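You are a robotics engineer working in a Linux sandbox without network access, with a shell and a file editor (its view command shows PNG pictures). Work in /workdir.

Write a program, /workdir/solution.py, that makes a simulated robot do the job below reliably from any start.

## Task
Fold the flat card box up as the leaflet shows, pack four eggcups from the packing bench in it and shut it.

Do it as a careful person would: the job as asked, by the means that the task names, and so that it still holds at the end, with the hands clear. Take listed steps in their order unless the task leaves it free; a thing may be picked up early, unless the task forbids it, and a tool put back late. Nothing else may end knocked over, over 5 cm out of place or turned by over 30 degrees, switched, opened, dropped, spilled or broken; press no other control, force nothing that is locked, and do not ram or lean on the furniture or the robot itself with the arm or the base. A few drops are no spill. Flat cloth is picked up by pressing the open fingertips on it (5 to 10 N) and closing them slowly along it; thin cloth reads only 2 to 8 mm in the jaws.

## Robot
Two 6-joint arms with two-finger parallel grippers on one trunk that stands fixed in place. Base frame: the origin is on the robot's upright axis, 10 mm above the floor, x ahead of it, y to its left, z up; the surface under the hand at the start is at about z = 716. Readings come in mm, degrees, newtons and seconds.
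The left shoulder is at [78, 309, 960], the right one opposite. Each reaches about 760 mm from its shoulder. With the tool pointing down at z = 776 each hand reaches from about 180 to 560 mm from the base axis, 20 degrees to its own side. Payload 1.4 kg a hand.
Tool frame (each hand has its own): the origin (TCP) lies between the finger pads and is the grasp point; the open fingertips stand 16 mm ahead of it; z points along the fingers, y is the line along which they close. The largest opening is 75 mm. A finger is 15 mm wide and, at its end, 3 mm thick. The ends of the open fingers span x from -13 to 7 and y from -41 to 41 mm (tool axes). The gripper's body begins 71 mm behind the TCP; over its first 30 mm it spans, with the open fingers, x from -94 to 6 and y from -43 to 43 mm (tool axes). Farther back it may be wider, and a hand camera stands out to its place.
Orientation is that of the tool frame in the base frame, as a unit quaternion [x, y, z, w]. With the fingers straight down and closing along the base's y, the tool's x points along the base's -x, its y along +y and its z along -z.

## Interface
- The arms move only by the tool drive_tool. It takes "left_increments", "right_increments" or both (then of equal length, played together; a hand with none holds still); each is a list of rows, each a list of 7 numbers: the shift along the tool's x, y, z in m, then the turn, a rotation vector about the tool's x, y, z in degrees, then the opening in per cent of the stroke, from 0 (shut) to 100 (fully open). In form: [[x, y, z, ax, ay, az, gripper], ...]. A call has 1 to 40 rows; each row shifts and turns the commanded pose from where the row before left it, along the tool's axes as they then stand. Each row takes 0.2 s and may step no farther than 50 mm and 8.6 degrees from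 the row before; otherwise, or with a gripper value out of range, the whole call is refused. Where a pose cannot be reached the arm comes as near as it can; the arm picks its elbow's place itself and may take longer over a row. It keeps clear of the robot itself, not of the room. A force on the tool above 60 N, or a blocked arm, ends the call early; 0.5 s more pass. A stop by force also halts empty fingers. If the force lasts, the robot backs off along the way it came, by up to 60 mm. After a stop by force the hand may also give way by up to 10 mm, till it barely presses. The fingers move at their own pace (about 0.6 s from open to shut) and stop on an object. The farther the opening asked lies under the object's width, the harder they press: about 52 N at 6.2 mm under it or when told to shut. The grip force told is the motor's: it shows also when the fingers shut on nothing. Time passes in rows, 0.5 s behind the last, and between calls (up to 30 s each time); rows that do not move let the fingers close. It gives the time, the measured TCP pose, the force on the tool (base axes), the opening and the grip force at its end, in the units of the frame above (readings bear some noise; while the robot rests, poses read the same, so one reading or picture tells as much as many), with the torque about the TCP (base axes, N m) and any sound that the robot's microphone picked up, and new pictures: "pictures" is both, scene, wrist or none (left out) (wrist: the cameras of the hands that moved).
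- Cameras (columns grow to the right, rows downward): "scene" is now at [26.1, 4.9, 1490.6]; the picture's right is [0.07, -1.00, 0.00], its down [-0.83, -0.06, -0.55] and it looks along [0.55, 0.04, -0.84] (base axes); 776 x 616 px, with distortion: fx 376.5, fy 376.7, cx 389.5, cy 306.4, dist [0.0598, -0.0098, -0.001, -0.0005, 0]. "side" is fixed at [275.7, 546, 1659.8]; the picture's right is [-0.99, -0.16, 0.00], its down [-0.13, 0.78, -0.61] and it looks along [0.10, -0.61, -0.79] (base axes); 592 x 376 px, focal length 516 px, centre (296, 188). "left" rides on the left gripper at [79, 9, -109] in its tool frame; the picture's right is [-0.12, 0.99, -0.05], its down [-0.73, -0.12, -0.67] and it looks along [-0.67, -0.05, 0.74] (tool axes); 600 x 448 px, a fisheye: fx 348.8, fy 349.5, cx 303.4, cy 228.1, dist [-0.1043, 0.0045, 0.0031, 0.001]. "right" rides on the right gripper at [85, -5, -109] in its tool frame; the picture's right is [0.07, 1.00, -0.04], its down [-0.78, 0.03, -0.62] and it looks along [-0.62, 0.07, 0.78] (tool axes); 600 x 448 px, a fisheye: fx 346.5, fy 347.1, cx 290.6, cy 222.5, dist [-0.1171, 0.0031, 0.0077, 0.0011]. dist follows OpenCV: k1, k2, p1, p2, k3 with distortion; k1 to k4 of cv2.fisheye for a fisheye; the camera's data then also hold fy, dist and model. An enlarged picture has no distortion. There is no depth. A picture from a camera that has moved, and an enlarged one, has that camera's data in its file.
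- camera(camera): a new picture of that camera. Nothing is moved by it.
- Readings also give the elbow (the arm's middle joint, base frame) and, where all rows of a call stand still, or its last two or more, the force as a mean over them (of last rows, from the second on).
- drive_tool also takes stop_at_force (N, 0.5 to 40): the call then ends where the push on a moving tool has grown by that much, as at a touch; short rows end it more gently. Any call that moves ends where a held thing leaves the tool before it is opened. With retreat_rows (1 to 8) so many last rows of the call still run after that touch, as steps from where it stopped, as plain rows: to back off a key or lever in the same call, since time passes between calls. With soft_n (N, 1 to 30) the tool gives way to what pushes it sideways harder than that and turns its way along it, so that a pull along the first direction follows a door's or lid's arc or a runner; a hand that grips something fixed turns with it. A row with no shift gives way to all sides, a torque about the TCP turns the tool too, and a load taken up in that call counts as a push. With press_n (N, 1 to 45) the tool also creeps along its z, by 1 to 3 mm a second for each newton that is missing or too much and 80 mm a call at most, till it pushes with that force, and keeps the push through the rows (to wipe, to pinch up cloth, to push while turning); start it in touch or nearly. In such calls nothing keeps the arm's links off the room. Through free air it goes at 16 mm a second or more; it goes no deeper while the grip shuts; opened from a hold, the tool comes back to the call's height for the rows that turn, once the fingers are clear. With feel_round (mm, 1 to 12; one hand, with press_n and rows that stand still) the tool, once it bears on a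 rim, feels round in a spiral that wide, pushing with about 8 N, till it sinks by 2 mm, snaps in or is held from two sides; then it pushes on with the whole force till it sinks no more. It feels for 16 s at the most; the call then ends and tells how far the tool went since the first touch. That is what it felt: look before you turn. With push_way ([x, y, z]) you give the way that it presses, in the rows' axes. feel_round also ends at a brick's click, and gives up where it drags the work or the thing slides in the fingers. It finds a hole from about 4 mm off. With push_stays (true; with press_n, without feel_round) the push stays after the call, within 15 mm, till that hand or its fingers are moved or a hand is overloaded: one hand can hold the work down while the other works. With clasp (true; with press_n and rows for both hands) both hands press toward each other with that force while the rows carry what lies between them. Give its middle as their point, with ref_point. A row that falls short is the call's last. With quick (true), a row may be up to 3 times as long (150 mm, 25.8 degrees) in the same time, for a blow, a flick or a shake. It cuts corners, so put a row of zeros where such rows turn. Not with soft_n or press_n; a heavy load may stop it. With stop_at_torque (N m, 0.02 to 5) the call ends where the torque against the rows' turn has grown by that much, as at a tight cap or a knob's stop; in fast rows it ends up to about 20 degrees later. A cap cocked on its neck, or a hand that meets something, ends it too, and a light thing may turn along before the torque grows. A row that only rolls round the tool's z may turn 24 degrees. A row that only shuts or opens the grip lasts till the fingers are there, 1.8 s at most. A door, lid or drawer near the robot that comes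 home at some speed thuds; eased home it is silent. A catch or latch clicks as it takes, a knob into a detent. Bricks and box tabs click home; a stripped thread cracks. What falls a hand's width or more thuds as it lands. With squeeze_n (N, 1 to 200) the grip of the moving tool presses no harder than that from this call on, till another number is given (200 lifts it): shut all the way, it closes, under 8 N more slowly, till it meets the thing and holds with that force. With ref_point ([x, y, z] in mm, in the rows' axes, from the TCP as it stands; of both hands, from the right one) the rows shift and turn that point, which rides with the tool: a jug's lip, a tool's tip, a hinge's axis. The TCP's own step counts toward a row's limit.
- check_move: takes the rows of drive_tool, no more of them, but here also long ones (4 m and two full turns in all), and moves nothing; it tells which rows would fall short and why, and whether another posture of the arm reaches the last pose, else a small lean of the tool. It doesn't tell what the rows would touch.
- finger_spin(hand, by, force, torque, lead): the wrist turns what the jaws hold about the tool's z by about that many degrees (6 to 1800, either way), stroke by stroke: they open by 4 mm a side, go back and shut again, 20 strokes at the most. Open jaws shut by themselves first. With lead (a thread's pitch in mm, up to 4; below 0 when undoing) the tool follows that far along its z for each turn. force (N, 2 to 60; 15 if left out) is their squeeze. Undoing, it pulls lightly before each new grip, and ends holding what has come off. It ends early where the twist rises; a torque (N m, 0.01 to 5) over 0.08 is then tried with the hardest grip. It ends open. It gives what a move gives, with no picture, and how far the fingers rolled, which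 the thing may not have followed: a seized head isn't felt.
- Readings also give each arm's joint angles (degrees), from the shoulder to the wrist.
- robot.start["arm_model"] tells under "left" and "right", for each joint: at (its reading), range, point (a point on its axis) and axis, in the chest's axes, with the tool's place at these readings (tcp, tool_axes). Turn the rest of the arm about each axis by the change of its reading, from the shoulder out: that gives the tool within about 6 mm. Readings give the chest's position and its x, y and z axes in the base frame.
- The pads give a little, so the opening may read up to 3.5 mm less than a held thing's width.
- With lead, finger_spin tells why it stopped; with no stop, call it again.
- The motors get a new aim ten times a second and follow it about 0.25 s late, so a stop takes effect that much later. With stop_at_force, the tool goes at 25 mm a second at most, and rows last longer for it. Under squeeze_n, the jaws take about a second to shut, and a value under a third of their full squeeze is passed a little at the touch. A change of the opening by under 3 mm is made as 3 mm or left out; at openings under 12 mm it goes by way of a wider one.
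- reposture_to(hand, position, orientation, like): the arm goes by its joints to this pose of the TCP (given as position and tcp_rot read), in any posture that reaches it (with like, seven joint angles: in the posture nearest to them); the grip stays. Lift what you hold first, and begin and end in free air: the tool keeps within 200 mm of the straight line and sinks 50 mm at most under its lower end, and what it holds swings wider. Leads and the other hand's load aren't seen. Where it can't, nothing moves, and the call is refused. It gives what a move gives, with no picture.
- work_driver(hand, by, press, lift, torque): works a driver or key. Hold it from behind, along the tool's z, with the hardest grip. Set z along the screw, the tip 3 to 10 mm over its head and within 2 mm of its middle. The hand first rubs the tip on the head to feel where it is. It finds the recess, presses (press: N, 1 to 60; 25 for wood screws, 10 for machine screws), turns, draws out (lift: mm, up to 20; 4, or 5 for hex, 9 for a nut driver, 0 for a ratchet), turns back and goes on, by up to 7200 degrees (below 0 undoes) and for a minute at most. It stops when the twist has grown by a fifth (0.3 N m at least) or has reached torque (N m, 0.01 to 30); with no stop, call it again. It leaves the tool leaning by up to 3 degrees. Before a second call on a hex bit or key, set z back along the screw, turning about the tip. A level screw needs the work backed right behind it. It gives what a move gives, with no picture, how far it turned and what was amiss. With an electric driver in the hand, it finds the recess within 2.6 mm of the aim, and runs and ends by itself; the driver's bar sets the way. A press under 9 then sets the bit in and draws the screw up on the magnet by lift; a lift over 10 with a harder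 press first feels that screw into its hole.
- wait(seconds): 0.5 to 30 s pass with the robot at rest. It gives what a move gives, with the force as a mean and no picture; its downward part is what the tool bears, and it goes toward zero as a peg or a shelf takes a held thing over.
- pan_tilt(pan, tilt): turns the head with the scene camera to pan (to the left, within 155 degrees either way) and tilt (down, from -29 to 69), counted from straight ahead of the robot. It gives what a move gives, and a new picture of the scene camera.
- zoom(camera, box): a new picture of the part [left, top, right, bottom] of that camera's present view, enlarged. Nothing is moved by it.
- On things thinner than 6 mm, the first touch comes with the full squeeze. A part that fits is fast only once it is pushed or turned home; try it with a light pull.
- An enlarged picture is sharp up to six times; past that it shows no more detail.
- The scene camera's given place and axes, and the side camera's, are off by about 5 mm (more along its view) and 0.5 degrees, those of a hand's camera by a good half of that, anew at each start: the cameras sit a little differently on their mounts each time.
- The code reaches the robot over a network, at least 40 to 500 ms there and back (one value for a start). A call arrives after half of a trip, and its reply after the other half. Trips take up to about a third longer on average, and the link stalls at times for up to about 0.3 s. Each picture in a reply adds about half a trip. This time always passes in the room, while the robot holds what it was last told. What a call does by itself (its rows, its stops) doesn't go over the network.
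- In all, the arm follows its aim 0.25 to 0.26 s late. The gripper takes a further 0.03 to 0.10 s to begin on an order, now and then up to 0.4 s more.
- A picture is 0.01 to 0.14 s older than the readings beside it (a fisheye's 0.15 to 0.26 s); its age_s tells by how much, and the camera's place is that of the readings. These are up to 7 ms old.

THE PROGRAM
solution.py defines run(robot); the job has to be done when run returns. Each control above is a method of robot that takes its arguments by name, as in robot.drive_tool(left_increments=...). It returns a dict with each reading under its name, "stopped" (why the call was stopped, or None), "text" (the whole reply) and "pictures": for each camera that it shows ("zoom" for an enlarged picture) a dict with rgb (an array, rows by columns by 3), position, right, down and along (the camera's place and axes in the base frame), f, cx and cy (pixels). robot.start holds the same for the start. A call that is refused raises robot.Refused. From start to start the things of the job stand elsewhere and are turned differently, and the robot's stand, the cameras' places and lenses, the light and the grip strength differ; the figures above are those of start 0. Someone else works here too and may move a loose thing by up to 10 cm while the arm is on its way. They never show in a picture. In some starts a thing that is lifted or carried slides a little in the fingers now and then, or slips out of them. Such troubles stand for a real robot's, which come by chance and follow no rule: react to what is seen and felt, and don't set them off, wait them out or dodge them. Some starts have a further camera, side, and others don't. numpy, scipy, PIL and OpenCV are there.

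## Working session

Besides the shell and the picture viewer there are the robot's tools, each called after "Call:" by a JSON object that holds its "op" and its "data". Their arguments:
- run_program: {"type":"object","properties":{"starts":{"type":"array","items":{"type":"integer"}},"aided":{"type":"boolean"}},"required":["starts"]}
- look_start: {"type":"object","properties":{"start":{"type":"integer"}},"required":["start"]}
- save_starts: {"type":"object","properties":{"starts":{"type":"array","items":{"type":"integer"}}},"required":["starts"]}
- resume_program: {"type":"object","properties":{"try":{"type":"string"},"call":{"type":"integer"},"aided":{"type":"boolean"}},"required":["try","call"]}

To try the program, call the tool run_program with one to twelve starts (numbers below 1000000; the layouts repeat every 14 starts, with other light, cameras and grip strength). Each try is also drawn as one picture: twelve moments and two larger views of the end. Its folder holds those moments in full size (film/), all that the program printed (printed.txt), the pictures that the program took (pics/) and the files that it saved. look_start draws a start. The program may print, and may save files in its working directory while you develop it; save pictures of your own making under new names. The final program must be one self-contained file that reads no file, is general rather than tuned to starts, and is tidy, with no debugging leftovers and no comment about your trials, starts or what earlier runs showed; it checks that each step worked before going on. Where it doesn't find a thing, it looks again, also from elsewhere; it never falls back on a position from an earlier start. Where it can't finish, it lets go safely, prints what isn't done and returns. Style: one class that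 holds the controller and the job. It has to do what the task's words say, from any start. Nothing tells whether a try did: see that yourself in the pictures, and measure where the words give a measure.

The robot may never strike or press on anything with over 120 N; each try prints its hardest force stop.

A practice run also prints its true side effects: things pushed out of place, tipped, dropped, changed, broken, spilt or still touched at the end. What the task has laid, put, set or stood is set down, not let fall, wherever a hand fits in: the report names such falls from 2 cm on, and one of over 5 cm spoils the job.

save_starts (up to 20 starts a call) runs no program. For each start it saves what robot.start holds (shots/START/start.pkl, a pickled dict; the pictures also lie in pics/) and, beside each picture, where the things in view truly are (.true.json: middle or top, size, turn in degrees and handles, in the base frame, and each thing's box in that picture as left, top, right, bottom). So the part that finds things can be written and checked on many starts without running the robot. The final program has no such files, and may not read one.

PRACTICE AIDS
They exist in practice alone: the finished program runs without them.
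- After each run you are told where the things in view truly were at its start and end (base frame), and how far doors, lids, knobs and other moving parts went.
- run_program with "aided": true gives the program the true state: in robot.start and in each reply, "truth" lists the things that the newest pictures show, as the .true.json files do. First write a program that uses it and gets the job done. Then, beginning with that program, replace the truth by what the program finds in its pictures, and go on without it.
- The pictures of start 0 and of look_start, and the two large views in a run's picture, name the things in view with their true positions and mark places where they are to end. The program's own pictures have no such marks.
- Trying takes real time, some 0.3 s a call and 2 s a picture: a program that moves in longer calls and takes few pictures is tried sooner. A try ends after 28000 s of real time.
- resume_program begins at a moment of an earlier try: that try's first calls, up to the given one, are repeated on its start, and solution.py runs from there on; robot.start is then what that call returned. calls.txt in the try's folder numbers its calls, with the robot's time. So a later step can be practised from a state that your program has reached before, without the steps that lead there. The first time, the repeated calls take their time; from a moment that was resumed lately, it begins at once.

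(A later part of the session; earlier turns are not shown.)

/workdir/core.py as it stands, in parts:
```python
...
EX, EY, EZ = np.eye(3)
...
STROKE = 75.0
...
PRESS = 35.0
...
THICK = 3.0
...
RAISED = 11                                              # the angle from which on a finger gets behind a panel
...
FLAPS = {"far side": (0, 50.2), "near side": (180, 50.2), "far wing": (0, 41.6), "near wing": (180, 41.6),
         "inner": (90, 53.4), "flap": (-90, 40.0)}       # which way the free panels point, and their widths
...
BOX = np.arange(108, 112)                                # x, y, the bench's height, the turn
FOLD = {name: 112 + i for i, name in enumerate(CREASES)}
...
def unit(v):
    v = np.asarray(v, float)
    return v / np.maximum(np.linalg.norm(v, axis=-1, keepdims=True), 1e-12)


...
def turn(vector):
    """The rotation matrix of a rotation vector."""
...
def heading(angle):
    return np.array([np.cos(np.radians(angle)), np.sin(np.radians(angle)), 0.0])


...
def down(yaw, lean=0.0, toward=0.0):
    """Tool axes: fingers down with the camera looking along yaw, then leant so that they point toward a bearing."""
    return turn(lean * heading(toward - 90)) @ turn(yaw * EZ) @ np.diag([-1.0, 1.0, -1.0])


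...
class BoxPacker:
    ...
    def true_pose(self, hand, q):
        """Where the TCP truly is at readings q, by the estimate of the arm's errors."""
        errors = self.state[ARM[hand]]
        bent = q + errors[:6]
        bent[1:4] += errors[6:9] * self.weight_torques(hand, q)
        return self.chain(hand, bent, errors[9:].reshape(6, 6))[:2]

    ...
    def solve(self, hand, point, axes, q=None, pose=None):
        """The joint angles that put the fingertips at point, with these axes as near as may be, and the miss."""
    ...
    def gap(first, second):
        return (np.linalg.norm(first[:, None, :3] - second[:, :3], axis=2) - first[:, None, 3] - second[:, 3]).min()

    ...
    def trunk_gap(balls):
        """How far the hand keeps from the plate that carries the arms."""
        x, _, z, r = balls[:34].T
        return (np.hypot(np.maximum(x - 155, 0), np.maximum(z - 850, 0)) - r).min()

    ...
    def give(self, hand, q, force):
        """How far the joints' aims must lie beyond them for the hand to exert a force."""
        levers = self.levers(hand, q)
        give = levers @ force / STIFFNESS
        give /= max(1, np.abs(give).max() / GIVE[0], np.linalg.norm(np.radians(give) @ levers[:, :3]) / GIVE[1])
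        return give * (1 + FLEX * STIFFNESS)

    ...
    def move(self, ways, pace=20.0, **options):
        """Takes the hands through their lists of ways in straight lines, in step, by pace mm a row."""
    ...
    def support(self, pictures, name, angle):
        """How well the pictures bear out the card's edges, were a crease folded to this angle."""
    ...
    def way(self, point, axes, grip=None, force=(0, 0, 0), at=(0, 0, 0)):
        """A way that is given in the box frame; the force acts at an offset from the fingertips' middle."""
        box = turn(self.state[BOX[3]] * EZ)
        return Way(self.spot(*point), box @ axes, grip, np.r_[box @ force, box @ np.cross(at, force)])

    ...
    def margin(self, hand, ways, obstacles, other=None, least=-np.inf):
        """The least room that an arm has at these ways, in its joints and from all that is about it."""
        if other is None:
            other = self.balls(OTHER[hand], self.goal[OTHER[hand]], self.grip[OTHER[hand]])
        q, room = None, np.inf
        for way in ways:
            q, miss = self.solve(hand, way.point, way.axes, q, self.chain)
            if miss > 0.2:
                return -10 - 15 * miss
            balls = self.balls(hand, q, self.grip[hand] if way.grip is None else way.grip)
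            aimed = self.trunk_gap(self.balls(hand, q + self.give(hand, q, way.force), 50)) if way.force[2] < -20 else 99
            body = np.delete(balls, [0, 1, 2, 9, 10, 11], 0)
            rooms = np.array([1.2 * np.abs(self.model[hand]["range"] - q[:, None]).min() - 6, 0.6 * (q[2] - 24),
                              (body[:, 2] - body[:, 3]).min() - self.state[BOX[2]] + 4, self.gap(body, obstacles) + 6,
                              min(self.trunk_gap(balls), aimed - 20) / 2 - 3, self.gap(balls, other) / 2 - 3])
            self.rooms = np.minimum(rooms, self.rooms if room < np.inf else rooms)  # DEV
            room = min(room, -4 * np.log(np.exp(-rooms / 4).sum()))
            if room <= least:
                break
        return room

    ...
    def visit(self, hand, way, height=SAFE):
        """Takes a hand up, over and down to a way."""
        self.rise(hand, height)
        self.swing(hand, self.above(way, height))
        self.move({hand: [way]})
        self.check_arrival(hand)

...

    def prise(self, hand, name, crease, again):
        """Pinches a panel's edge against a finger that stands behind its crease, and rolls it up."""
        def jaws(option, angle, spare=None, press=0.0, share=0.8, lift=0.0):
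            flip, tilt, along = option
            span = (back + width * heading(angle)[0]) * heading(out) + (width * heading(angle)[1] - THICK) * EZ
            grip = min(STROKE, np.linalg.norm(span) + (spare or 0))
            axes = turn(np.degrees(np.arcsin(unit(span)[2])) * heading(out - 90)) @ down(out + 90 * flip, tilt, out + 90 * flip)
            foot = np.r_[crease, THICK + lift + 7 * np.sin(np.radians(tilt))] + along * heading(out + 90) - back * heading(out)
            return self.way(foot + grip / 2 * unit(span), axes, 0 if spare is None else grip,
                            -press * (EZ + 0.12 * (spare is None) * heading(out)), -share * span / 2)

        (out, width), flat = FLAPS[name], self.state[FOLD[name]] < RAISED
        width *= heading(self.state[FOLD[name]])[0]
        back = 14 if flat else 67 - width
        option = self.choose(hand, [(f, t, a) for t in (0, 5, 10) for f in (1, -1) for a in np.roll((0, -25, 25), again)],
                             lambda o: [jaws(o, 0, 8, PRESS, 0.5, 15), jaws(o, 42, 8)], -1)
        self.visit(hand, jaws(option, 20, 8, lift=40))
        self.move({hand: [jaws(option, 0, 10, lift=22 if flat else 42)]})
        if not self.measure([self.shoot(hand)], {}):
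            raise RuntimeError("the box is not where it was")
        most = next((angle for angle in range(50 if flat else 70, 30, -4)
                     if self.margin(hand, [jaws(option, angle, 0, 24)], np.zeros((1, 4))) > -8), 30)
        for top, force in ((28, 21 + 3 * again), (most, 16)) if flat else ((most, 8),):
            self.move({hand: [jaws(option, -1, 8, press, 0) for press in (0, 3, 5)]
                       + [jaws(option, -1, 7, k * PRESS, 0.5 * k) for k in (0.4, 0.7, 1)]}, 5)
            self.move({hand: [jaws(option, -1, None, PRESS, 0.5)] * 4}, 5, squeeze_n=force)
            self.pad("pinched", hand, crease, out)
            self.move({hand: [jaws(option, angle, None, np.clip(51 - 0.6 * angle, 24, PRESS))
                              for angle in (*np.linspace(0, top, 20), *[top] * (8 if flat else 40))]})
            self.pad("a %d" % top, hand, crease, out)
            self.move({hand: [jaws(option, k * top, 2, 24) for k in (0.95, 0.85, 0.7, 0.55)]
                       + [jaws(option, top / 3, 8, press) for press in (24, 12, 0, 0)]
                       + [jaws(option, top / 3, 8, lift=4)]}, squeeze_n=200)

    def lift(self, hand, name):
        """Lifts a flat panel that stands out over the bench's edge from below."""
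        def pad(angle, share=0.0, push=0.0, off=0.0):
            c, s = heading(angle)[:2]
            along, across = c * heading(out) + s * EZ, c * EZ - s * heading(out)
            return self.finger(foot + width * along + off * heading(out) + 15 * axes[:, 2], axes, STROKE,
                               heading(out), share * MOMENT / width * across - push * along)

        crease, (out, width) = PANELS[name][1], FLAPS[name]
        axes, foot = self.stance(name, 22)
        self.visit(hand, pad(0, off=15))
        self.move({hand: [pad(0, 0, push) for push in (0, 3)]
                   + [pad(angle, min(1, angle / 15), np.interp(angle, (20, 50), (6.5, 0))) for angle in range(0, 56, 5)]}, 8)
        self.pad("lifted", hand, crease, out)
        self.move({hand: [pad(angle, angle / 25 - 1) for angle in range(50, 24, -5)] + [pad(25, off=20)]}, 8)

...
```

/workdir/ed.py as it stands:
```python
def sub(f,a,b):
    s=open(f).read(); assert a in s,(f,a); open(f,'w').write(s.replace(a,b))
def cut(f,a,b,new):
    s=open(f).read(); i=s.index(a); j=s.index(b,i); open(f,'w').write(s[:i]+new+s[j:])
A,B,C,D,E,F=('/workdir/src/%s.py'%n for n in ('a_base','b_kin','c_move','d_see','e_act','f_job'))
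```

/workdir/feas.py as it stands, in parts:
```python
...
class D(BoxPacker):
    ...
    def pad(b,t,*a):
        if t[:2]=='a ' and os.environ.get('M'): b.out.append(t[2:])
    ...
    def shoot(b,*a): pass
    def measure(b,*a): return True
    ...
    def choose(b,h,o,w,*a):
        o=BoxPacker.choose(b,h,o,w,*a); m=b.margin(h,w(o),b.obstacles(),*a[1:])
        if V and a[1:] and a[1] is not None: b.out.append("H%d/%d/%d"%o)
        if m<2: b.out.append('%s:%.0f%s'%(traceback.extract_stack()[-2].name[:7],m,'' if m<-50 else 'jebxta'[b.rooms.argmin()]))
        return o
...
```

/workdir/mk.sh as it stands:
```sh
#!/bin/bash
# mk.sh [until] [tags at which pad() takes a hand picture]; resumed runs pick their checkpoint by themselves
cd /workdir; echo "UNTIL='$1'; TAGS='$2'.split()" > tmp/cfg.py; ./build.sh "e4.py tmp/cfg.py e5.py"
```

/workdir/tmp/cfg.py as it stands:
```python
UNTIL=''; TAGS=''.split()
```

```bash
cd /workdir && cat src/d_see.py; cat v1.py v2.py
```

```text
    # ------------------------------------------------------------------ the estimate

    def frames(self, state=None):
        """For each panel, the turn and shift that take points of the flat blank to the room."""
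        state = self.state if state is None else state
        frames = {"floor": (turn(state[BOX[3]] * EZ), state[BOX[:3]])}
        for name in CREASES:
            parent, pivot, axis, _ = PANELS[name]
            pivot, step = np.array([*pivot, THICK / 2]), turn(np.array([*axis, 0]) * state[FOLD[name]])
            axes, shift = frames[parent]
            frames[name] = (axes @ step, shift + axes @ (pivot - step @ pivot))
        return frames

    def spot(self, x, y, z=0.0):
        """A point of the box frame in the room."""
        return self.state[BOX[:3]] + turn(self.state[BOX[3]] * EZ) @ [x, y, z]

    def shoot(self, camera, box=None, head=None):
        """A new picture, with what is needed to tell where it was truly taken from."""
        if box is not None:
            picture = self.call("zoom", camera=camera, box=[int(v) for v in box])["pictures"]["zoom"]
        elif head is not None:
            picture = self.call("pan_tilt", pan=head[0], tilt=head[1])["pictures"][camera]
        else:
            picture = self.call("camera", camera=camera)["pictures"][camera]
        place = np.array(picture["position"], float)
        axes = Rotation.from_matrix(np.array([picture["right"], picture["down"], picture["along"]]).T).as_matrix()
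        red = cv2.GaussianBlur(picture["rgb"][..., 0].astype(np.float32), (0, 0), 0.9)
        picture = dict(picture, camera=camera, told=(place, axes), red=red)
        if camera in HANDS:
            tcp, tool = self.read_pose(camera)
            picture.update(q=self.posture(camera), told=(tool.T @ (place - tcp), tool.T @ axes))
        picture["arms"] = {hand: (self.posture(hand), self.reply[hand + "_opening"]) for hand in HANDS}
        return picture

    def eye(self, picture):
        """A picture's true place and axes, and how these shift and turn with the unknowns."""
        camera, (place, axes) = picture["camera"], picture["told"]
        error = self.state[MOUNT[camera]] + picture.get("jitter", self.state[JITTER])
        place, axes = place + axes @ error[:3], axes @ turn(error[3:])
        slopes = np.zeros((6, UNKNOWNS))
        if camera in HANDS:
            tcp, tool = self.true_pose(camera, picture["q"])
            place, axes = tcp + tool @ place, tool @ axes
            slopes[:, ARM[camera]] = self.error_slopes(camera, picture["q"], place)
        slopes[:, MOUNT[camera]] = slopes[:, JITTER] = np.kron(np.eye(2), axes)
        return place, axes, slopes

    def pixels(self, picture, points):
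        place, axes, _ = self.eye(picture)
        return project(picture, (points - place) @ axes)

    def pixel_slopes(self, picture, points, owners=None):
        """How the pixels of points move with the unknowns (points by 2 by unknowns); owners names their panels."""
        place, axes, slopes = self.eye(picture)
        rays = points - place
        lens = np.stack([project(picture, (rays + e / 2) @ axes) - project(picture, (rays - e / 2) @ axes)
                         for e in np.eye(3)], -1)
        moves = np.radians(np.cross(rays[:, :, None], slopes[None, 3:], axis=1)) - slopes[:3]
        if owners is not None:
            moves[:, :, BOX[:3]] += np.eye(3)
            moves[:, :, BOX[3]] += np.radians(np.cross(EZ, points - self.state[BOX[:3]]))
            for name, (turned, shift) in list(self.frames().items())[1:]:
                riders = np.isin(owners, branch(name))
                pivot, axis = turned @ [*PANELS[name][1], THICK / 2] + shift, turned @ [*PANELS[name][2], 0]
                moves[riders, :, FOLD[name]] = np.radians(np.cross(axis, points[riders] - pivot))
        return lens @ moves

    def correct(self, prior, slopes, misses, weights):
        """One step from the present estimate to the best fit of prior and misses; gives the doubt that is left."""
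        root = np.linalg.cholesky(self.doubt + 1e-9 * np.eye(UNKNOWNS))
        scaled = (slopes * np.sqrt(weights)[:, None]) @ root
        doubt = root @ np.linalg.inv(np.eye(UNKNOWNS) + scaled.T @ scaled) @ root.T
        self.state = prior + doubt @ slopes.T @ (weights * (misses + slopes @ (self.state - prior)))
        return (doubt + doubt.T) / 2

    def forget(self, unknowns, spreads, values=None):
        self.doubt[unknowns], self.doubt[:, unknowns] = 0, 0
        self.doubt[unknowns, unknowns] = np.square(spreads)
        if values is not None:
            self.state[unknowns] = values

    def arm_balls(self, picture):
        """The balls of both arms that may hide things in a picture."""
        if "balls" not in picture:
            balls = [self.balls(hand, q, grip, self.true_pose(hand, q)) for hand, (q, grip) in picture["arms"].items()]
            picture["balls"] = np.vstack([b[:24] if hand == picture["camera"] else b for hand, b in zip(HANDS, balls)])
        return picture["balls"]

    def behind_arms(self, picture, place, points):
        balls = self.arm_balls(picture)
        centres, reach = balls[:, :3] - place, np.linalg.norm(points - place, axis=1)[:, None]
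        along = unit(points - place) @ centres.T
        return ((np.sum(centres ** 2, 1) - along ** 2 < (1.15 * balls[:, 3] + 3) ** 2)
                & (along > 0) & (along < reach + 10)).any(1)

    def outline(self, picture, place, state, names):
        """The edges in view: points, ways from light to dark, tangents, panels, and which are cuts that show flutes."""
        frames, folds, rows = self.frames(state), np.r_[state[list(FOLD.values())], 90], []
        for name in (name for name in EDGES if name in names):
            (middle, flat, crease), (axes, shift) = EDGES[name], frames[name]
            middle, out = middle @ axes.T + shift, flat @ axes.T
            face = axes[:, 2] * np.sign((place - shift - THICK / 2 * axes[:, 2]) @ axes[:, 2]) + 0 * out
            cut = (np.sum(unit(place - middle) * out, 1) > 0.5) & (out[:, 2] > 0.6) & (crease < 0)
            fluted = cut & (np.abs(flat[:, 0]) > 0.6)
            plain = ~cut & (face[:, 2] > (0.3 if "ear" in name else -0.4)) & (np.abs(folds[crease]) > 40)
            for chosen, depth, way in ((plain, THICK / 2, out), (cut, 0, -face), (cut & ~fluted, 0, face)):
                rows.append([values[chosen] for values in
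                             (middle + depth * face, way, np.cross(out, face), np.full(len(out), name), fluted)])
        points, outs, _, owners, _ = columns = [np.concatenate(column) for column in zip(*rows)]
        hidden = self.behind_arms(picture, place, points)
        for i, (name, (axes, shift)) in enumerate(frames.items()):
            start, end = (points + 0.4 * outs - shift) @ axes, (place - shift) @ axes
            for level in (0, THICK):
                t = (level - start[:, 2]) / (end[2] - start[:, 2] + 1e-9)
                hidden |= (t > 1e-3) & (t < 1) & (panel_at(start + t[:, None] * (end - start)) == i) & (owners != name)
        return [column[~hidden] for column in columns]

    def contrasts(self, picture, state, names, span):
        """The edges in view (points, panels, ways across them in the picture) and their contrast at steps across."""
        place, axes, _ = self.eye(picture)
        points, outs, tangents, owners, fluted = self.outline(picture, place, state, names)
        at, off, along = (project(picture, (points + step - place) @ axes) for step in (0, outs, tangents))
        along = unit(along - at)
        across = along[:, ::-1] * (1, -1)
        across *= np.sign(np.sum((off - at) * across, 1))[:, None]
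        inside = ((at > 8) & (at < np.array(picture["red"].shape[::-1]) - 9)).all(1)
        inside &= unit(points - place) @ axes[:, 2] > 0.6
        steps = np.arange(-span - 1.5, span + 1.6, 0.25)
        strips = np.array([sample(picture["red"], (at + aside * along)[:, None] + steps[:, None] * across[:, None])
                           for aside in range(-6, 7, 2)])
        drop = strips.mean(0)[:, :-12] - strips.mean(0)[:, 12:]
        contrast = np.nan_to_num(np.where(fluted[:, None], 2 * strips.std(0)[:, 6:-6], drop))
        self.at = at[inside]  # DEV
        return points[inside], owners[inside], across[inside], steps[6:-6], contrast[inside]

    def fit(self, picture, names=PANELS):
        """Corrects the estimate by the card's edges in a picture; gives how many were found, of how many."""
        self.forget(JITTER, np.repeat((1.5, 0.3) if picture["camera"] in HANDS else (0.2, 0.02), 3), 0)
        prior = self.state.copy()
        picture.pop("jitter", None)
        for span in (80, 54, 36, 24, 16, 10, 6, 4, 3):
            points, owners, across, steps, contrast = self.contrasts(picture, self.state, names, span)
            if len(points) < 20:
                self.state = prior
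                return 0, len(points)
            slopes = np.einsum("ni,niu->nu", across, self.pixel_slopes(picture, points, owners))
            limit = np.minimum(span, 3 + 3 * np.sqrt(np.sum(slopes @ self.doubt * slopes, 1)))
            contrast *= np.abs(steps) <= limit[:, None]
            misses = steps[contrast.argmax(1)]
            found = (contrast.max(1) > 12) & (np.abs(misses) < limit - 0.3)
            guess, left = self.state, misses
            for scale in (span, span / 2, span / 4, span / 4):
                self.state = guess
                doubt = self.correct(prior, slopes, misses, found / (1 + (left / scale) ** 2) ** 2 / (2 * scale) ** 2)
                left = misses - slopes @ (self.state - guess)
        good = int(np.sum(found & (np.abs(left) < 1.5)))
        if good < max(20, 0.4 * len(points)):
            self.state = prior
            return 0, len(points)
        self.doubt, picture["jitter"], self.state[JITTER] = doubt, self.state[JITTER], 0
        return good, len(points)

    def support(self, pictures, name, angle):
        """How well the pictures bear out the card's edges, were a crease folded to this angle."""
        state, total = self.state.copy(), 0
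        state[FOLD[name]] = angle
        for picture in pictures:
            *_, steps, contrast = self.contrasts(picture, state, branch(name), 3)
            total += np.sum((np.minimum(contrast / 25, 1) * (1 - (steps / 5) ** 2)).max(1, initial=0) - 0.4)
        return total

    def measure(self, pictures, folds):
        """Measures the box's place and the folds that were worked on, which are given with their likely angles."""
        still = set(PANELS).difference(*map(branch, folds))
        self.forget([FOLD[name] for name in folds], 4, list(folds.values()))
        self.forget([FOLD[name] for name in FOLD if name not in folds], 1.5)
        self.forget(BOX[[0, 1, 3]], (8, 8, 3))
        doubt = self.doubt.copy()
        if not sum(self.fit(picture, still)[0] for picture in pictures):
            return False
        for name, likely in folds.items():
            self.state[FOLD[name]] = max(np.arange(-60 if "ear" in name else 0, 111, 2.5), key=lambda angle:
                                         self.support(pictures, name, angle) - min(2, abs(angle - likely) / 15))
        self.doubt = doubt
        return sum(self.fit(picture)[0] for picture in pictures) > 25

    def gauge_mount(self, hand):
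        """Corrects a hand camera's place on its bracket by where it sees the fingertips over the card."""
        ahead = bearing(self.spot(0, 0) - self.model[hand]["point"][0]) - self.state[BOX[3]]
        self.visit(hand, self.way(32 * EZ - 50 * heading(ahead) - 10 * EY, down(ahead, 20, ahead), STROKE))
        whole = self.shoot(hand)
        for side in (1, -1):
            tcp, tool = self.true_pose(hand, whole["q"])
            apex = (tcp + tool @ [6.5, side * (self.reply[hand + "_opening"] / 2 + 1.5), TIP[2]])[None]
            picture = self.shoot(hand, np.tile(self.pixels(whole, apex)[0], 2) + (-52, -39, 52, 39))
            light = cv2.GaussianBlur(picture["rgb"][..., 0], (0, 0), 2)
            _, labels = cv2.connectedComponents(np.uint8(light < np.mean(np.percentile(light, (3, 70)))))
            rows, columns = np.nonzero(labels == np.bincount(labels[-1], minlength=2)[1:].argmax() + 1)
            if len(rows) < 2000:
                continue
            miss = (columns[rows < rows.min() + 15].mean(), rows.min()) - self.pixels(picture, apex)[0]
            slopes = self.pixel_slopes(picture, apex)[0]
            slopes[:, np.r_[ARM[hand], JITTER]] = 0
            if np.linalg.norm(miss) < 200:
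                self.doubt = self.correct(self.state, slopes, miss, np.full(2, 1 / 16))

    def bench_map(self, picture, lift=0.0, corner=MAP_ORIGIN, shape=(400, 800), step=2.0):
        """The picture as seen from straight above; the pixel at row r and column c shows corner + step (r, c)."""
        grid = corner + step * np.moveaxis(np.indices(shape), 0, -1)
        at = self.pixels(picture, np.dstack([grid, np.full(shape, self.state[BOX[2]] + lift)])).astype(np.float32)
        return cv2.remap(picture["rgb"].astype(np.float32), at[..., 0], at[..., 1], cv2.INTER_LINEAR)

    def corners(self):
        """The corners of each panel in the room."""
        return [np.array([(*p, THICK / 2) for p in PANELS[name][3]]) @ axes.T + shift
                for name, (axes, shift) in self.frames().items()]

    def find_box(self, picture):
        """Sets the box's place to where its shape best fits a light, yellow patch; gives that fit."""
        view, eye, middle = self.bench_map(picture), self.eye(picture)[0], self.spot(0, 0)
        yellow = cv2.copyMakeBorder(np.clip(1.5 * view[..., 0] - view[..., 2] - 0.3 * view[..., 1], 0, None),
                                    170, 170, 170, 170, cv2.BORDER_REPLICATE)
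        fits = []
        for angle in np.arange(-60, 60.1, 2.5):
            self.state[BOX[3]], shape = angle, np.zeros((381, 381), np.float32)
            for corners in self.corners():
                shadow = eye + (corners - eye) * (middle[2] - eye[2]) / (corners[:, 2:] - eye[2])
                cv2.fillPoly(shape, [np.int32(np.round((shadow - middle)[:, 1::-1] / 2)) + 190], 1)
            kernel = shape - cv2.GaussianBlur(shape, (0, 0), 6)
            _, score, _, at = cv2.minMaxLoc(cv2.matchTemplate(yellow, 2 * kernel / np.abs(kernel).sum(), cv2.TM_CCORR))
            fits.append((score, *MAP_ORIGIN + 2 * (np.array(at[::-1]) + 20), angle))
        self.forget(BOX[[0, 1, 3]], (30, 30, 5), max(fits)[1:])
        return max(fits)[0]

    def overview(self):
        """An enlarged picture of the box from the head."""
        at = self.pixels(self.scene, np.vstack(self.corners()))
        half = max(np.ptp(at, axis=0) / (2, 1.6)) + 22
        return self.shoot("scene", np.tile((at.min(0) + at.max(0)) / 2, 2) + half * np.array([-1, -0.8, 1, 0.8]))

    def find_paper(self, picture):
        """The places that white things such as the leaflet cover: as light as the card, but bluer."""
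        view = cv2.blur(self.bench_map(picture), (3, 3))[::4, ::4]
        card = sample(picture["rgb"].astype(float), self.pixels(picture, self.spot(0, 0)[None]))[0]
        white = (view[..., 1] > 0.8 * card[1]) & (view[..., 2] * card[0] > 1.15 * card[2] * view[..., 0])
        places = MAP_ORIGIN + 8 * np.argwhere(cv2.morphologyEx(np.uint8(white), cv2.MORPH_OPEN, np.ones((3, 3))))
        return np.vstack([places[places[:, 0] > 400], (1000, 0)])

    def find_cups(self, picture, middle=(480, 100), half=400):
        """The feet of the eggcups about a place, the clearest first.  Each shows as a light ring with a dark inside."""
        def shifted(image, by):
            return np.roll(image, -np.round(by[:2]).astype(int), (0, 1))

        corner = np.subtract(middle[:2], half)
        view = self.bench_map(picture, CUP_HEIGHT, corner, (2 * half, 2 * half), 1.0)
        light, rings = np.log(cv2.GaussianBlur(view[..., 1:].mean(2), (0, 0), 1.2) + 20), np.zeros((4, *view.shape[:2]))
        for out in map(heading, range(0, 360, 10)):
            ridge = np.clip(light - np.maximum(shifted(light, -6 * out) + 0.05, shifted(light, 5 * out)), -0.05, 0.2)
            rings += [shifted(ridge, radius * out) / (36 * 0.2) for radius in (20, 21.5, 23, 24.5)]
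        score, cups = cv2.GaussianBlur(rings.max(0), (0, 0), 1), []
        while score.max() > 0.3:
            at = np.unravel_index(score.argmax(), score.shape)
            self.scores = getattr(self, "scores", []) + [score.max()]  # DEV
            cups.append(np.r_[corner + at, self.state[BOX[2]]])
            cv2.circle(score, (int(at[1]), int(at[0])), 40, 0, -1)
        self.rest = score.max()  # DEV
        return cups

    def find_edge(self, picture, inward, middle, least):
        """The nearest strong, straight change of colour beyond the eggcups, as (inward normal, offset)."""
        light, edges = np.log(picture["rgb"] + 20.0), []
        for normal in map(heading, inward + np.arange(-15, 15.1, 1)):
            offsets = min(cup @ normal for cup in self.cups) - np.arange(10, 400, 2)
            along = np.cross(EZ, normal)
            points = (offsets[:, None, None] * normal + (middle @ along + np.arange(-200, 200, 4)[:, None]) * along
                      + self.state[BOX[2]] * EZ)
            strips = sample(light, self.pixels(picture, points)).reshape(len(offsets), 10, -1, 3).mean(2)
            sums = np.cumsum(np.nan_to_num(strips, nan=3), 0)
            steps = np.median(np.linalg.norm(sums[12:] - 2 * sums[6:-6] + sums[:-12], axis=2), 1) / 6
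            edges += [(step, offset - middle @ normal, normal, offset) for step, offset in zip(steps, offsets[6:] - 1)]
        least = min(least, 0.8 * max(edge[0] for edge in edges))
        strong = [edge for edge in edges if edge[0] > least]
        nearest = max(edge[1] for edge in strong)
        self.rest = max((edge for edge in strong if edge[1] > nearest - 20), key=lambda edge: edge[0])[0]  # DEV
        return max((edge for edge in strong if edge[1] > nearest - 20), key=lambda edge: edge[0])[2:]
import pickle,glob,sys,os,time
from core import *
np.set_printoptions(precision=1,suppress=True,linewidth=200)
def short(n): return ''.join(w[0] for w in n.split()).upper() if ' ' in n else n
def picture(d,n):
    p,_=pickle.load(open(f'{d}/p{n:03d}.pkl','rb')); p['rgb']=cv2.imread(glob.glob(f'{d}/p{n:03d}_*.jpg')[0])[...,::-1]; p['red']=cv2.GaussianBlur(p['rgb'][..., 0].astype(np.float32), (0, 0), 0.9); return p
def case(f,cls=BoxPacker):
    d,n=os.path.dirname(f),int(os.path.basename(f)[1:-4]); cams,folds,st=pickle.load(open(f,'rb'))
    if not folds or not os.path.exists(f'{d}/t{n:03d}.pkl'): return
    T,fresh=pickle.load(open(f'{d}/t{n:03d}.pkl','rb'))
    if not any(k in fresh for k in folds): return
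    b=cls.__new__(cls); b.__dict__.update(st); P={c:picture(d,c if isinstance(c,int) else n+1+i) for i,c in enumerate(cams)}
    folds={k:v[1] if isinstance(v,tuple) else v for k,v in folds.items()}; m=b.measure; b.measure=lambda c,f:m([P[x] for x in c],f)
    return b,cams,folds,{k:T[k]['now'] for k in T if k in FOLD},fresh,P
def one(f):
    c=case(f)
    if not c: return
    b,cams,folds,T,fresh,P=c
    for k in T:
        if k not in folds and k in fresh and abs(T[k]-b.state[FOLD[k]])>12: b.state[FOLD[k]]=T[k]
    ok=b.measure(cams,folds)
    return f,ok,[(k,b.state[FOLD[k]],T[k]) for k in folds if k in fresh]
if __name__=='__main__':
    from multiprocessing import Pool
    F=sorted(f for a in sys.argv[1:] for f in glob.glob(f'runs/{a}*/m*.pkl')); F=[f for f in F if not any(s in f and lo<int(f[-7:-4])<hi for s,lo,hi in (('067_start1/',265,999),('067_start13',420,999),('067_start5',260,420),('065_start4',640,999),('067_start7',490,999),('067_start4',580,999)))]; t=time.time()
    R=[r for r in Pool(2).map(one,F) if r]; E={}
    for f,ok,L in R:
        if ok:
            for k,a,tr in L: E.setdefault(short(k),[]).append(a-tr)
    print(' | '.join(f[5:-4].replace('_start','s').replace('/m',':')+' '+('' if ok else 'LOST ')+' '.join('%s=%.0f(%.0f)'%(short(k),a,tr) for k,a,tr in L if abs(a-tr)>6) for f,ok,L in R if not ok or any(abs(a-tr)>6 for k,a,tr in L)))
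    print(len(R),'cases %.0fs'%(time.time()-t),' '.join('%s n%d %.1f±%.1f'%(k,len(e),np.median(e),1.5*np.median(np.abs(e-np.median(e)))) for k,e in E.items()))
from v1 import *
ims=[]
for a in sys.argv[1:]:
    r,n=a.split(':'); b,cams,folds,T,fresh,P=case('runs/%s/m%03d.pkl'%(r.replace('s','_start'),int(n)))
    b.measure(cams,folds); print(a,[(short(k),round(b.state[FOLD[k]]),T[k]) for k in folds])
    if os.environ.get('TRUE'):
        for k in T: b.state[FOLD[k]]=T[k]
    for c in cams:
        p=P[c]; b.contrasts(p,b.state,PANELS,3); at=b.at; k=list(folds)[0]
        u=b.pixels(p,np.vstack([x for nm,x in zip(b.frames(),b.corners()) if nm in branch(k)])); m=np.clip((u.min(0)+u.max(0))/2,50,500); h=min(250,max(np.ptp(u,axis=0))/2+25); s=220/h
        M=np.array([[s,0,220-s*m[0]],[0,s,180-s*m[1]]]); im=cv2.warpAffine(p['rgb'][...,::-1].copy(),M,(440,360),flags=cv2.INTER_CUBIC)
        for x in at@M[:,:2].T+M[:,2]: cv2.circle(im,tuple(np.int32(x.round())),1,(255,0,0),-1)
        ims.append(im)
while len(ims)%4: ims.append(0*ims[0])
cv2.imwrite('tmp/a.png',np.vstack([np.hstack(ims[i:i+4]) for i in range(0,len(ims),4)]))
```

```bash
cd /workdir && ./mk.sh; ./py v1.py 082; ./py v2.py 082s152:317 082s152:341 082s152:365 076s143:319 082s153:350 082s152:329; grep -h "LOOK.*[NF][FB]E=" runs/082_start153/log.txt | cut -c1-150
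```

```text
082s147:301 FFE=-7(-13) | 082s147:323 NFE=-28(-17) | 082s149:341 FBE=-9(-1) | 082s150:298 FBE=-10(0) | 082s150:334 FBE=-10(0) | 082s150:346 FBE=-7(0) | 082s150:406 FBE=-6(0) | 082s152:297 FBE=-31(-37) | 082s152:317 NFE=107(-39) | 082s152:341 NS=109(89) NBE=2(85) | 082s152:644 back=25(17) | 082s153:306 FFE=-32(-14) | 082s153:548 NW=108(95) | 082s153:577 flap=64(57)
137 cases 76s FS n40 -0.3±0.7 inner n16 -1.4±2.0 FW n8 0.3±0.3 flap n8 -1.4±0.9 NS n42 0.6±0.6 NW n8 -1.4±1.0 FFE n26 -2.0±2.9 FBE n26 -1.5±3.0 NFE n9 1.9±3.7 NBE n12 -0.0±0.3 front n10 1.7±0.5 back n15 0.3±0.7
082s152:317 [('NS', 95, 94.0), ('NFE', 107, -38.6), ('NBE', -39, -38.6)]
082s152:341 [('NS', 108, 88.7), ('NBE', 2, 84.8)]
082s152:365 [('NS', 90, 88.5), ('NBE', 88, 88.8)]
076s143:319 [('NS', 91, 89.1), ('NFE', 109, -20.1), ('NBE', -19, -20.1)]
082s153:350 [('NS', 87, 86.0), ('NBE', 85, 85.3)]
082s152:329 [('FS', 88, 89.0), ('FBE', 83, 82.7)]
306 LOOK s228/242 r92/141 [390.9  -8.    1.9] err [-3.7 -4.4 -0.4] FS=87(87) FFE=-16(-14) FBE=-15(-14) 
326 LOOK s195/208 r112/120 [391.   -8.8   2. ] err [-3.8 -4.4 -0.5] NS=91(90) NFE=-27(-23) NBE=-24(-23) 
338 LOOK s198/205 r92/124 [391.4  -8.8   2. ] err [-3.4 -4.2 -0.6] FS=86(87) FBE=84(83) 
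350 LOOK s206/216 r93/115 [391.4  -9.    2. ] err [-3.4 -4.6 -0.6] NS=87(86) NBE=85(85) 
370 LOOK s157/172 l95/110 [391.1  -9.6   1.9] err [-3.5 -4.2 -0.5] FS=86(86) FFE=89(87) 
382 LOOK s167/179 l83/95 [390.6  -9.9   1.9] err [-3.8 -4.5 -0.5] NS=87(86) NFE=88(86) 
```

View /workdir/tmp/a.png

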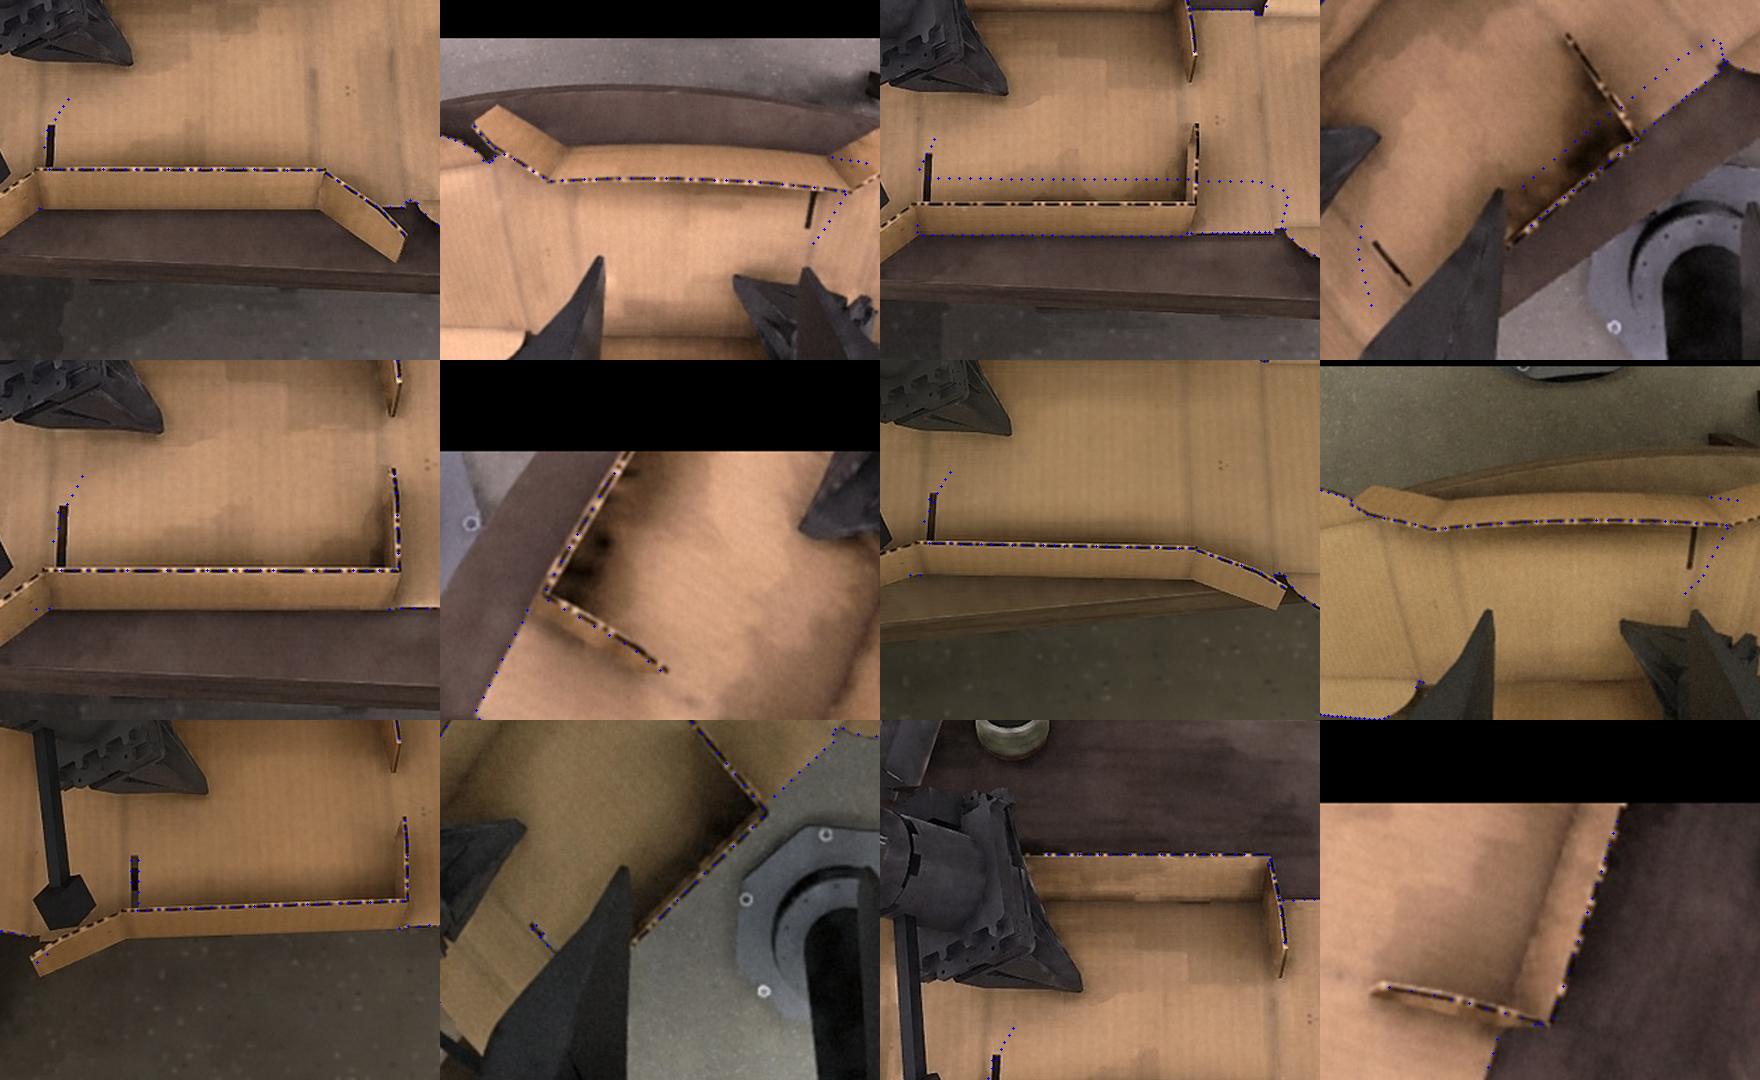

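```bash
cd /workdir && cat v5.py; ./py v5.py 082s152:341 082s153:548 082s152:644 082s153:577
```

```text
from v1 import *
for a in sys.argv[1:]:
    r,n=a.split(':'); b,cams,folds,T,fresh,P=case('runs/%s/m%03d.pkl'%(r.replace('s','_start'),int(n)))
    S=b.support; rec={}
    def sup(p,name,angle):
        v=[S([x],name,angle) for x in p]; rec.setdefault(name,[]).append((angle,*v)); return sum(v)
    b.support=sup; b.measure(cams,folds)
    for k,v in rec.items():
        if abs(b.state[FOLD[k]]-T[k])>6: print(a,short(k),round(b.state[FOLD[k]]),T[k],' '.join('%d:'%x[0]+'/'.join('%.0f'%y for y in x[1:]) for x in v if x[0]%5==0))
082s152:341 NS 108 88.7 -60:-9/-3 -55:-9/-4 -50:-17/-4 -45:-19/-4 -40:-16/-10 -35:-16/-6 -30:-16/-4 -25:-16/-3 -20:-16/-5 -15:-16/-8 -10:-15/-9 -5:-15/-10 0:-15/-10 5:-12/-9 10:-10/-9 15:-9/-9 20:-7/-7 25:4/-8 30:2/-7 35:-10/-5 40:-6/-2 45:-17/1 50:-7/-0 55:-7/0 60:-4/-3 65:-3/-4 70:3/-3 75:3/-0 80:3/0 85:10/3 90:23/10 95:9/6 100:6/6 105:5/6 110:23/12
082s152:341 NBE 2 84.8 -60:3/1 -55:2/1 -50:2/1 -45:2/1 -40:2/1 -35:2/2 -30:1/2 -25:1/3 -20:1/3 -15:1/3 -10:1/2 -5:1/1 0:5/7 5:1/2 10:1/1 15:1/0 20:1/0 25:1/1 30:1/1 35:1/1 40:1/1 45:1/0 50:1/1 55:2/1 60:2/1 65:3/2 70:3/3 75:3/4 80:4/5 85:4/5 90:2/4 95:3/4 100:3/3 105:3/2 110:2/2
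082s153:548 NW 108 94.9 -60:-19/-19 -55:-19/-19 -50:-19/-18 -45:-19/-19 -40:-10/-10 -35:-10/-10 -30:-11/-10 -25:-11/-10 -20:-11/-10 -15:-11/-10 -10:-11/-10 -5:-11/-10 0:-11/-10 5:-11/-10 10:-11/-10 15:-11/-10 20:-11/-10 25:-11/-10 30:-10/-9 35:-10/-10 40:-8/-8 45:-17/-8 50:-7/-7 55:-6/-6 60:-5/-6 65:-1/-4 70:-5/-3 75:-6/-5 80:-6/-5 85:-5/-2 90:-2/8 95:10/10 100:7/-0 105:-3/-3 110:10/9
082s152:644 back 25 17.4 0:-32 5:-22 10:-4 15:-10 20:-12 25:25 30:-4 35:-24 40:-25 45:-27 50:-33 55:-50 60:-44 65:-43 70:-45 75:-44 80:-46 85:-49 90:-32 95:-31 100:-46 105:-46 110:-48
```

```bash
cd /workdir && cat > tmp/ed1.py <<'EOF'
from ed import *
sub(D,'''            self.state[FOLD[name]] = max(np.arange(-60 if "ear" in name else 0, 111, 2.5), key=lambda angle:
                                         self.support(pictures, name, angle) - min(2, abs(angle - likely) / 15))
''','''            angles = np.arange(-60 if name.endswith(" ear") else 0, min(likely + 50, 101), 2.5)
            supports = [self.support(pictures, name, angle) - min(2, abs(angle - likely) / 15) for angle in angles]
            self.state[FOLD[name]] = angles[np.argmax(supports)]
''')
cut(E,"    def prise(self","    def lift(self",'''    def prise(self, hand, name, crease, again):
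        """Pinches a panel's edge against a finger that stands behind its crease, and rolls it up."""
        def jaws(option, angle, spare=None, press=0.0, share=1.0, lift=0.0):
            flip, tilt, along = option
            span = (back + width * heading(angle)[0]) * heading(out) + (width * heading(angle)[1] - THICK) * EZ
            grip = min(STROKE, np.linalg.norm(span) + (spare or 0))
            axes = turn(np.degrees(np.arcsin(unit(span)[2])) * heading(out - 90)) @ down(out + 90 * flip, tilt, out + 90 * flip)
            foot = np.r_[crease, THICK + lift + 7 * np.sin(np.radians(tilt))] + along * heading(out + 90) - back * heading(out)
            return self.way(foot + grip / 2 * unit(span), axes, 0 if spare is None else grip,
                            -press * (EZ + 0.04 * (spare is None) * heading(out)), -share * span / 2)

        (out, width), flat = FLAPS[name], self.state[FOLD[name]] < RAISED
        width *= heading(self.state[FOLD[name]])[0]
        back = 14 if flat else 67 - width
        option = self.choose(hand, [(f, t, a) for t in (0, 5, 10) for f in (1, -1) for a in np.roll((0, -25, 25), again)],
                             lambda o: [jaws(o, 0, 8, PRESS, 0.5, 15), jaws(o, 42, 8)], -1)
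        most = next((angle for angle in range(50 if flat else 70, 30, -4)
                     if self.solve(hand, *jaws(option, angle + 4, 0)[:2])[1] < 2.5), 30)
        self.visit(hand, jaws(option, 10, 12, lift=40))
        for top, force in ((28, 21 + 3 * again), (most, 16)) if flat else ((most, 8),):
            self.move({hand: [jaws(option, 0, 12, lift=22 if flat else 42)]})
            if not self.measure([self.shoot(hand)], {}):
                raise RuntimeError("the box is not where it was")
            self.move({hand: [jaws(option, -1, 12, press, 0) for press in (0, 3, 5)]
                       + [jaws(option, -1, 12, k * PRESS, 0.5 * k) for k in (0.4, 0.7, 1)]}, 5)
            self.move({hand: [jaws(option, -1, None, PRESS, 0.5)] * 6}, 5, squeeze_n=force)
            self.pad("pinched", hand, crease, out)
            self.move({hand: [jaws(option, angle, None, np.clip(51 - 0.6 * angle, 24, PRESS))
                              for angle in (*np.linspace(0, top, 20), *[top] * (8 if flat else 40))]})
            self.pad("a %d" % top, hand, crease, out)
            self.move({hand: [jaws(option, k * top, 2, 24) for k in (0.95, 0.85, 0.7, 0.55)]
                       + [jaws(option, top / 3, 12, press) for press in (24, 12, 0, 0)]
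                       + [jaws(option, top / 3, 12, lift=6)]}, squeeze_n=200)
            self.state[FOLD[name]] += 8

''')
cut(E,"            q, miss = self.solve(hand, way.point, way.axes, q, self.chain)","            self.rooms =",'''            q, miss = self.solve(hand, way.point, way.axes, q, self.true_pose)
            if miss > 0.2:
                return -10 - 15 * miss
            grip = self.grip[hand] if way.grip is None else way.grip
            balls, true = (self.balls(hand, q, grip, pose) for pose in (None, self.true_pose(hand, q)))
            aimed = self.trunk_gap(self.balls(hand, q + self.give(hand, q, way.force), 50)) if way.force[2] < -20 else 99
            body = np.delete(true, [0, 1, 2, 9, 10, 11], 0)
            rooms = np.array([1.2 * np.abs(self.model[hand]["range"] - q[:, None]).min() - 6, 0.6 * (q[2] - 24),
                              (body[:, 2] - body[:, 3]).min() - self.state[BOX[2]] + 4, self.gap(body, obstacles) + 6,
                              min(self.trunk_gap(balls), aimed - 20) / 2 - 3, self.gap(balls, other) / 2 - 3])
''')
EOF
./py tmp/ed1.py; grep -n '"ear" in' src/*.py; ./mk.sh; time ./py feas.py 398,-5,0 370,-5,0 | sed 's/[a-z_]*:AIM[-0-9]* *//g'; cat a19.py
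```

```text
src/d_see.py:106:            plain = ~cut & (face[:, 2] > (0.3 if "ear" in name else -0.4)) & (np.abs(folds[crease]) > 40)
398.0 -5.0 0.0 prise:-1t hold:1x hold:1x
370.0 -5.0 0.0 prise:-4t prise:-4t hold:1x hold:1x
from feas import *
L=[(380,-240,-17,220,-7),(502,-292,-2,319,7),(516,-275,17,286,7),(494,-183,25,298,5),(351,-161,-9,223,0),(358,-174,32,239,5),(439,-276,22,256,-5),(410,-264,2,229,2),(409,-245,-27,217,-5),(366,-256,3,250,0),(518,-193,-33,256,1),(537,-54,-19,268,-1),(460,-295,-1,263,0),(487,-184,10,358,5)]
for i,(x,y,th,e,a) in list(enumerate(L))[int(sys.argv[1])::2]:
    b=D(R); b.out=[]; b.state[BOX]=(x,y,722,th); b.home=np.array([398,-5,0]); b.edges=[(heading(a),e)]
    for h in HANDS: b.retire(h)
    try: b.fetch_blank()
    except RuntimeError as e: b.out.append('FAIL '+str(e)[4:])
    print(i,*b.out)
real	0m24.680s
user	0m24.465s
sys	0m0.204s
```

```bash
cd /workdir && (M=1 ./py a19.py 0 & M=1 ./py a19.py 1; wait) | sed 's/[a-z_]*:AIM[-0-9]* *//g' | sort -n; ./py v1.py 082 076; sed -i 's/(0.3 if "ear" in name else -0.4)/(0.3 if name.endswith(" ear") else -0.4)/' src/d_see.py; ./mk.sh; ./py v1.py 082 076
```

```text
0 28 50 70
1 28 42 50
2 prise:2j 28 42 prise:1j 42
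3 prise:-0j 28 42 46
4 28 50 70
5 28 50 70
6 28 50 58
7 28 50 70
8 28 50 70
9 28 50 70
10 28 46 54
11 28 42 prise:0j 42
12 28 50 58
13 28 46 50
076s140:315 FFE=-20(-3) | 076s140:335 FFE=-31(-42) | 076s140:357 NFE=-20(-39) | 076s141:353 NFE=-55(-37) | 076s142:364 NFE=-20(-39) | 076s146:339 NFE=-18(-37) | 076s146:538 flap=68(60) | 082s147:301 FFE=-7(-13) | 082s147:323 NFE=-28(-17) | 082s149:341 FBE=-9(-1) | 082s150:298 FBE=-10(0) | 082s150:334 FBE=-10(0) | 082s150:346 FBE=-7(0) | 082s150:406 FBE=-6(0) | 082s152:297 FBE=-31(-37) | 082s152:317 NFE=-58(-39) | 082s152:644 back=25(17) | 082s153:306 FFE=-32(-14) | 082s153:577 flap=64(57)
266 cases 123s FS n79 -0.4±0.6 inner n44 -2.0±1.6 FW n16 0.1±0.5 flap n16 -1.4±1.5 NS n78 0.6±0.7 NW n16 -0.8±1.7 FFE n40 0.1±3.2 FBE n40 -0.4±1.8 NFE n21 1.9±3.6 NBE n24 -0.1±0.3 front n32 1.1±0.5 back n17 0.3±0.5
076s140:315 FFE=-20(-3) | 076s140:335 FFE=-31(-42) | 076s140:357 NFE=-20(-39) | 076s141:353 NFE=-56(-37) | 076s142:364 NFE=-20(-39) | 076s146:339 NFE=-18(-37) | 076s146:538 flap=67(60) | 082s147:301 FFE=-7(-13) | 082s147:323 NFE=-28(-17) | 082s149:341 FBE=-9(-1) | 082s150:298 FBE=-10(0) | 082s150:334 FBE=-10(0) | 082s150:346 FBE=-6(0) | 082s152:297 FBE=-31(-37) | 082s152:317 NFE=-58(-39) | 082s153:306 FFE=-32(-14) | 082s153:577 flap=68(57)
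266 cases 145s FS n79 -0.3±0.7 inner n44 -2.0±1.6 FW n16 0.1±0.5 flap n16 -1.4±1.5 NS n78 0.5±0.6 NW n16 -1.0±1.2 FFE n40 0.1±3.3 FBE n40 -0.4±1.9 NFE n21 1.7±3.6 NBE n24 0.0±0.6 front n32 0.8±1.5 back n17 -0.3±0.4
```

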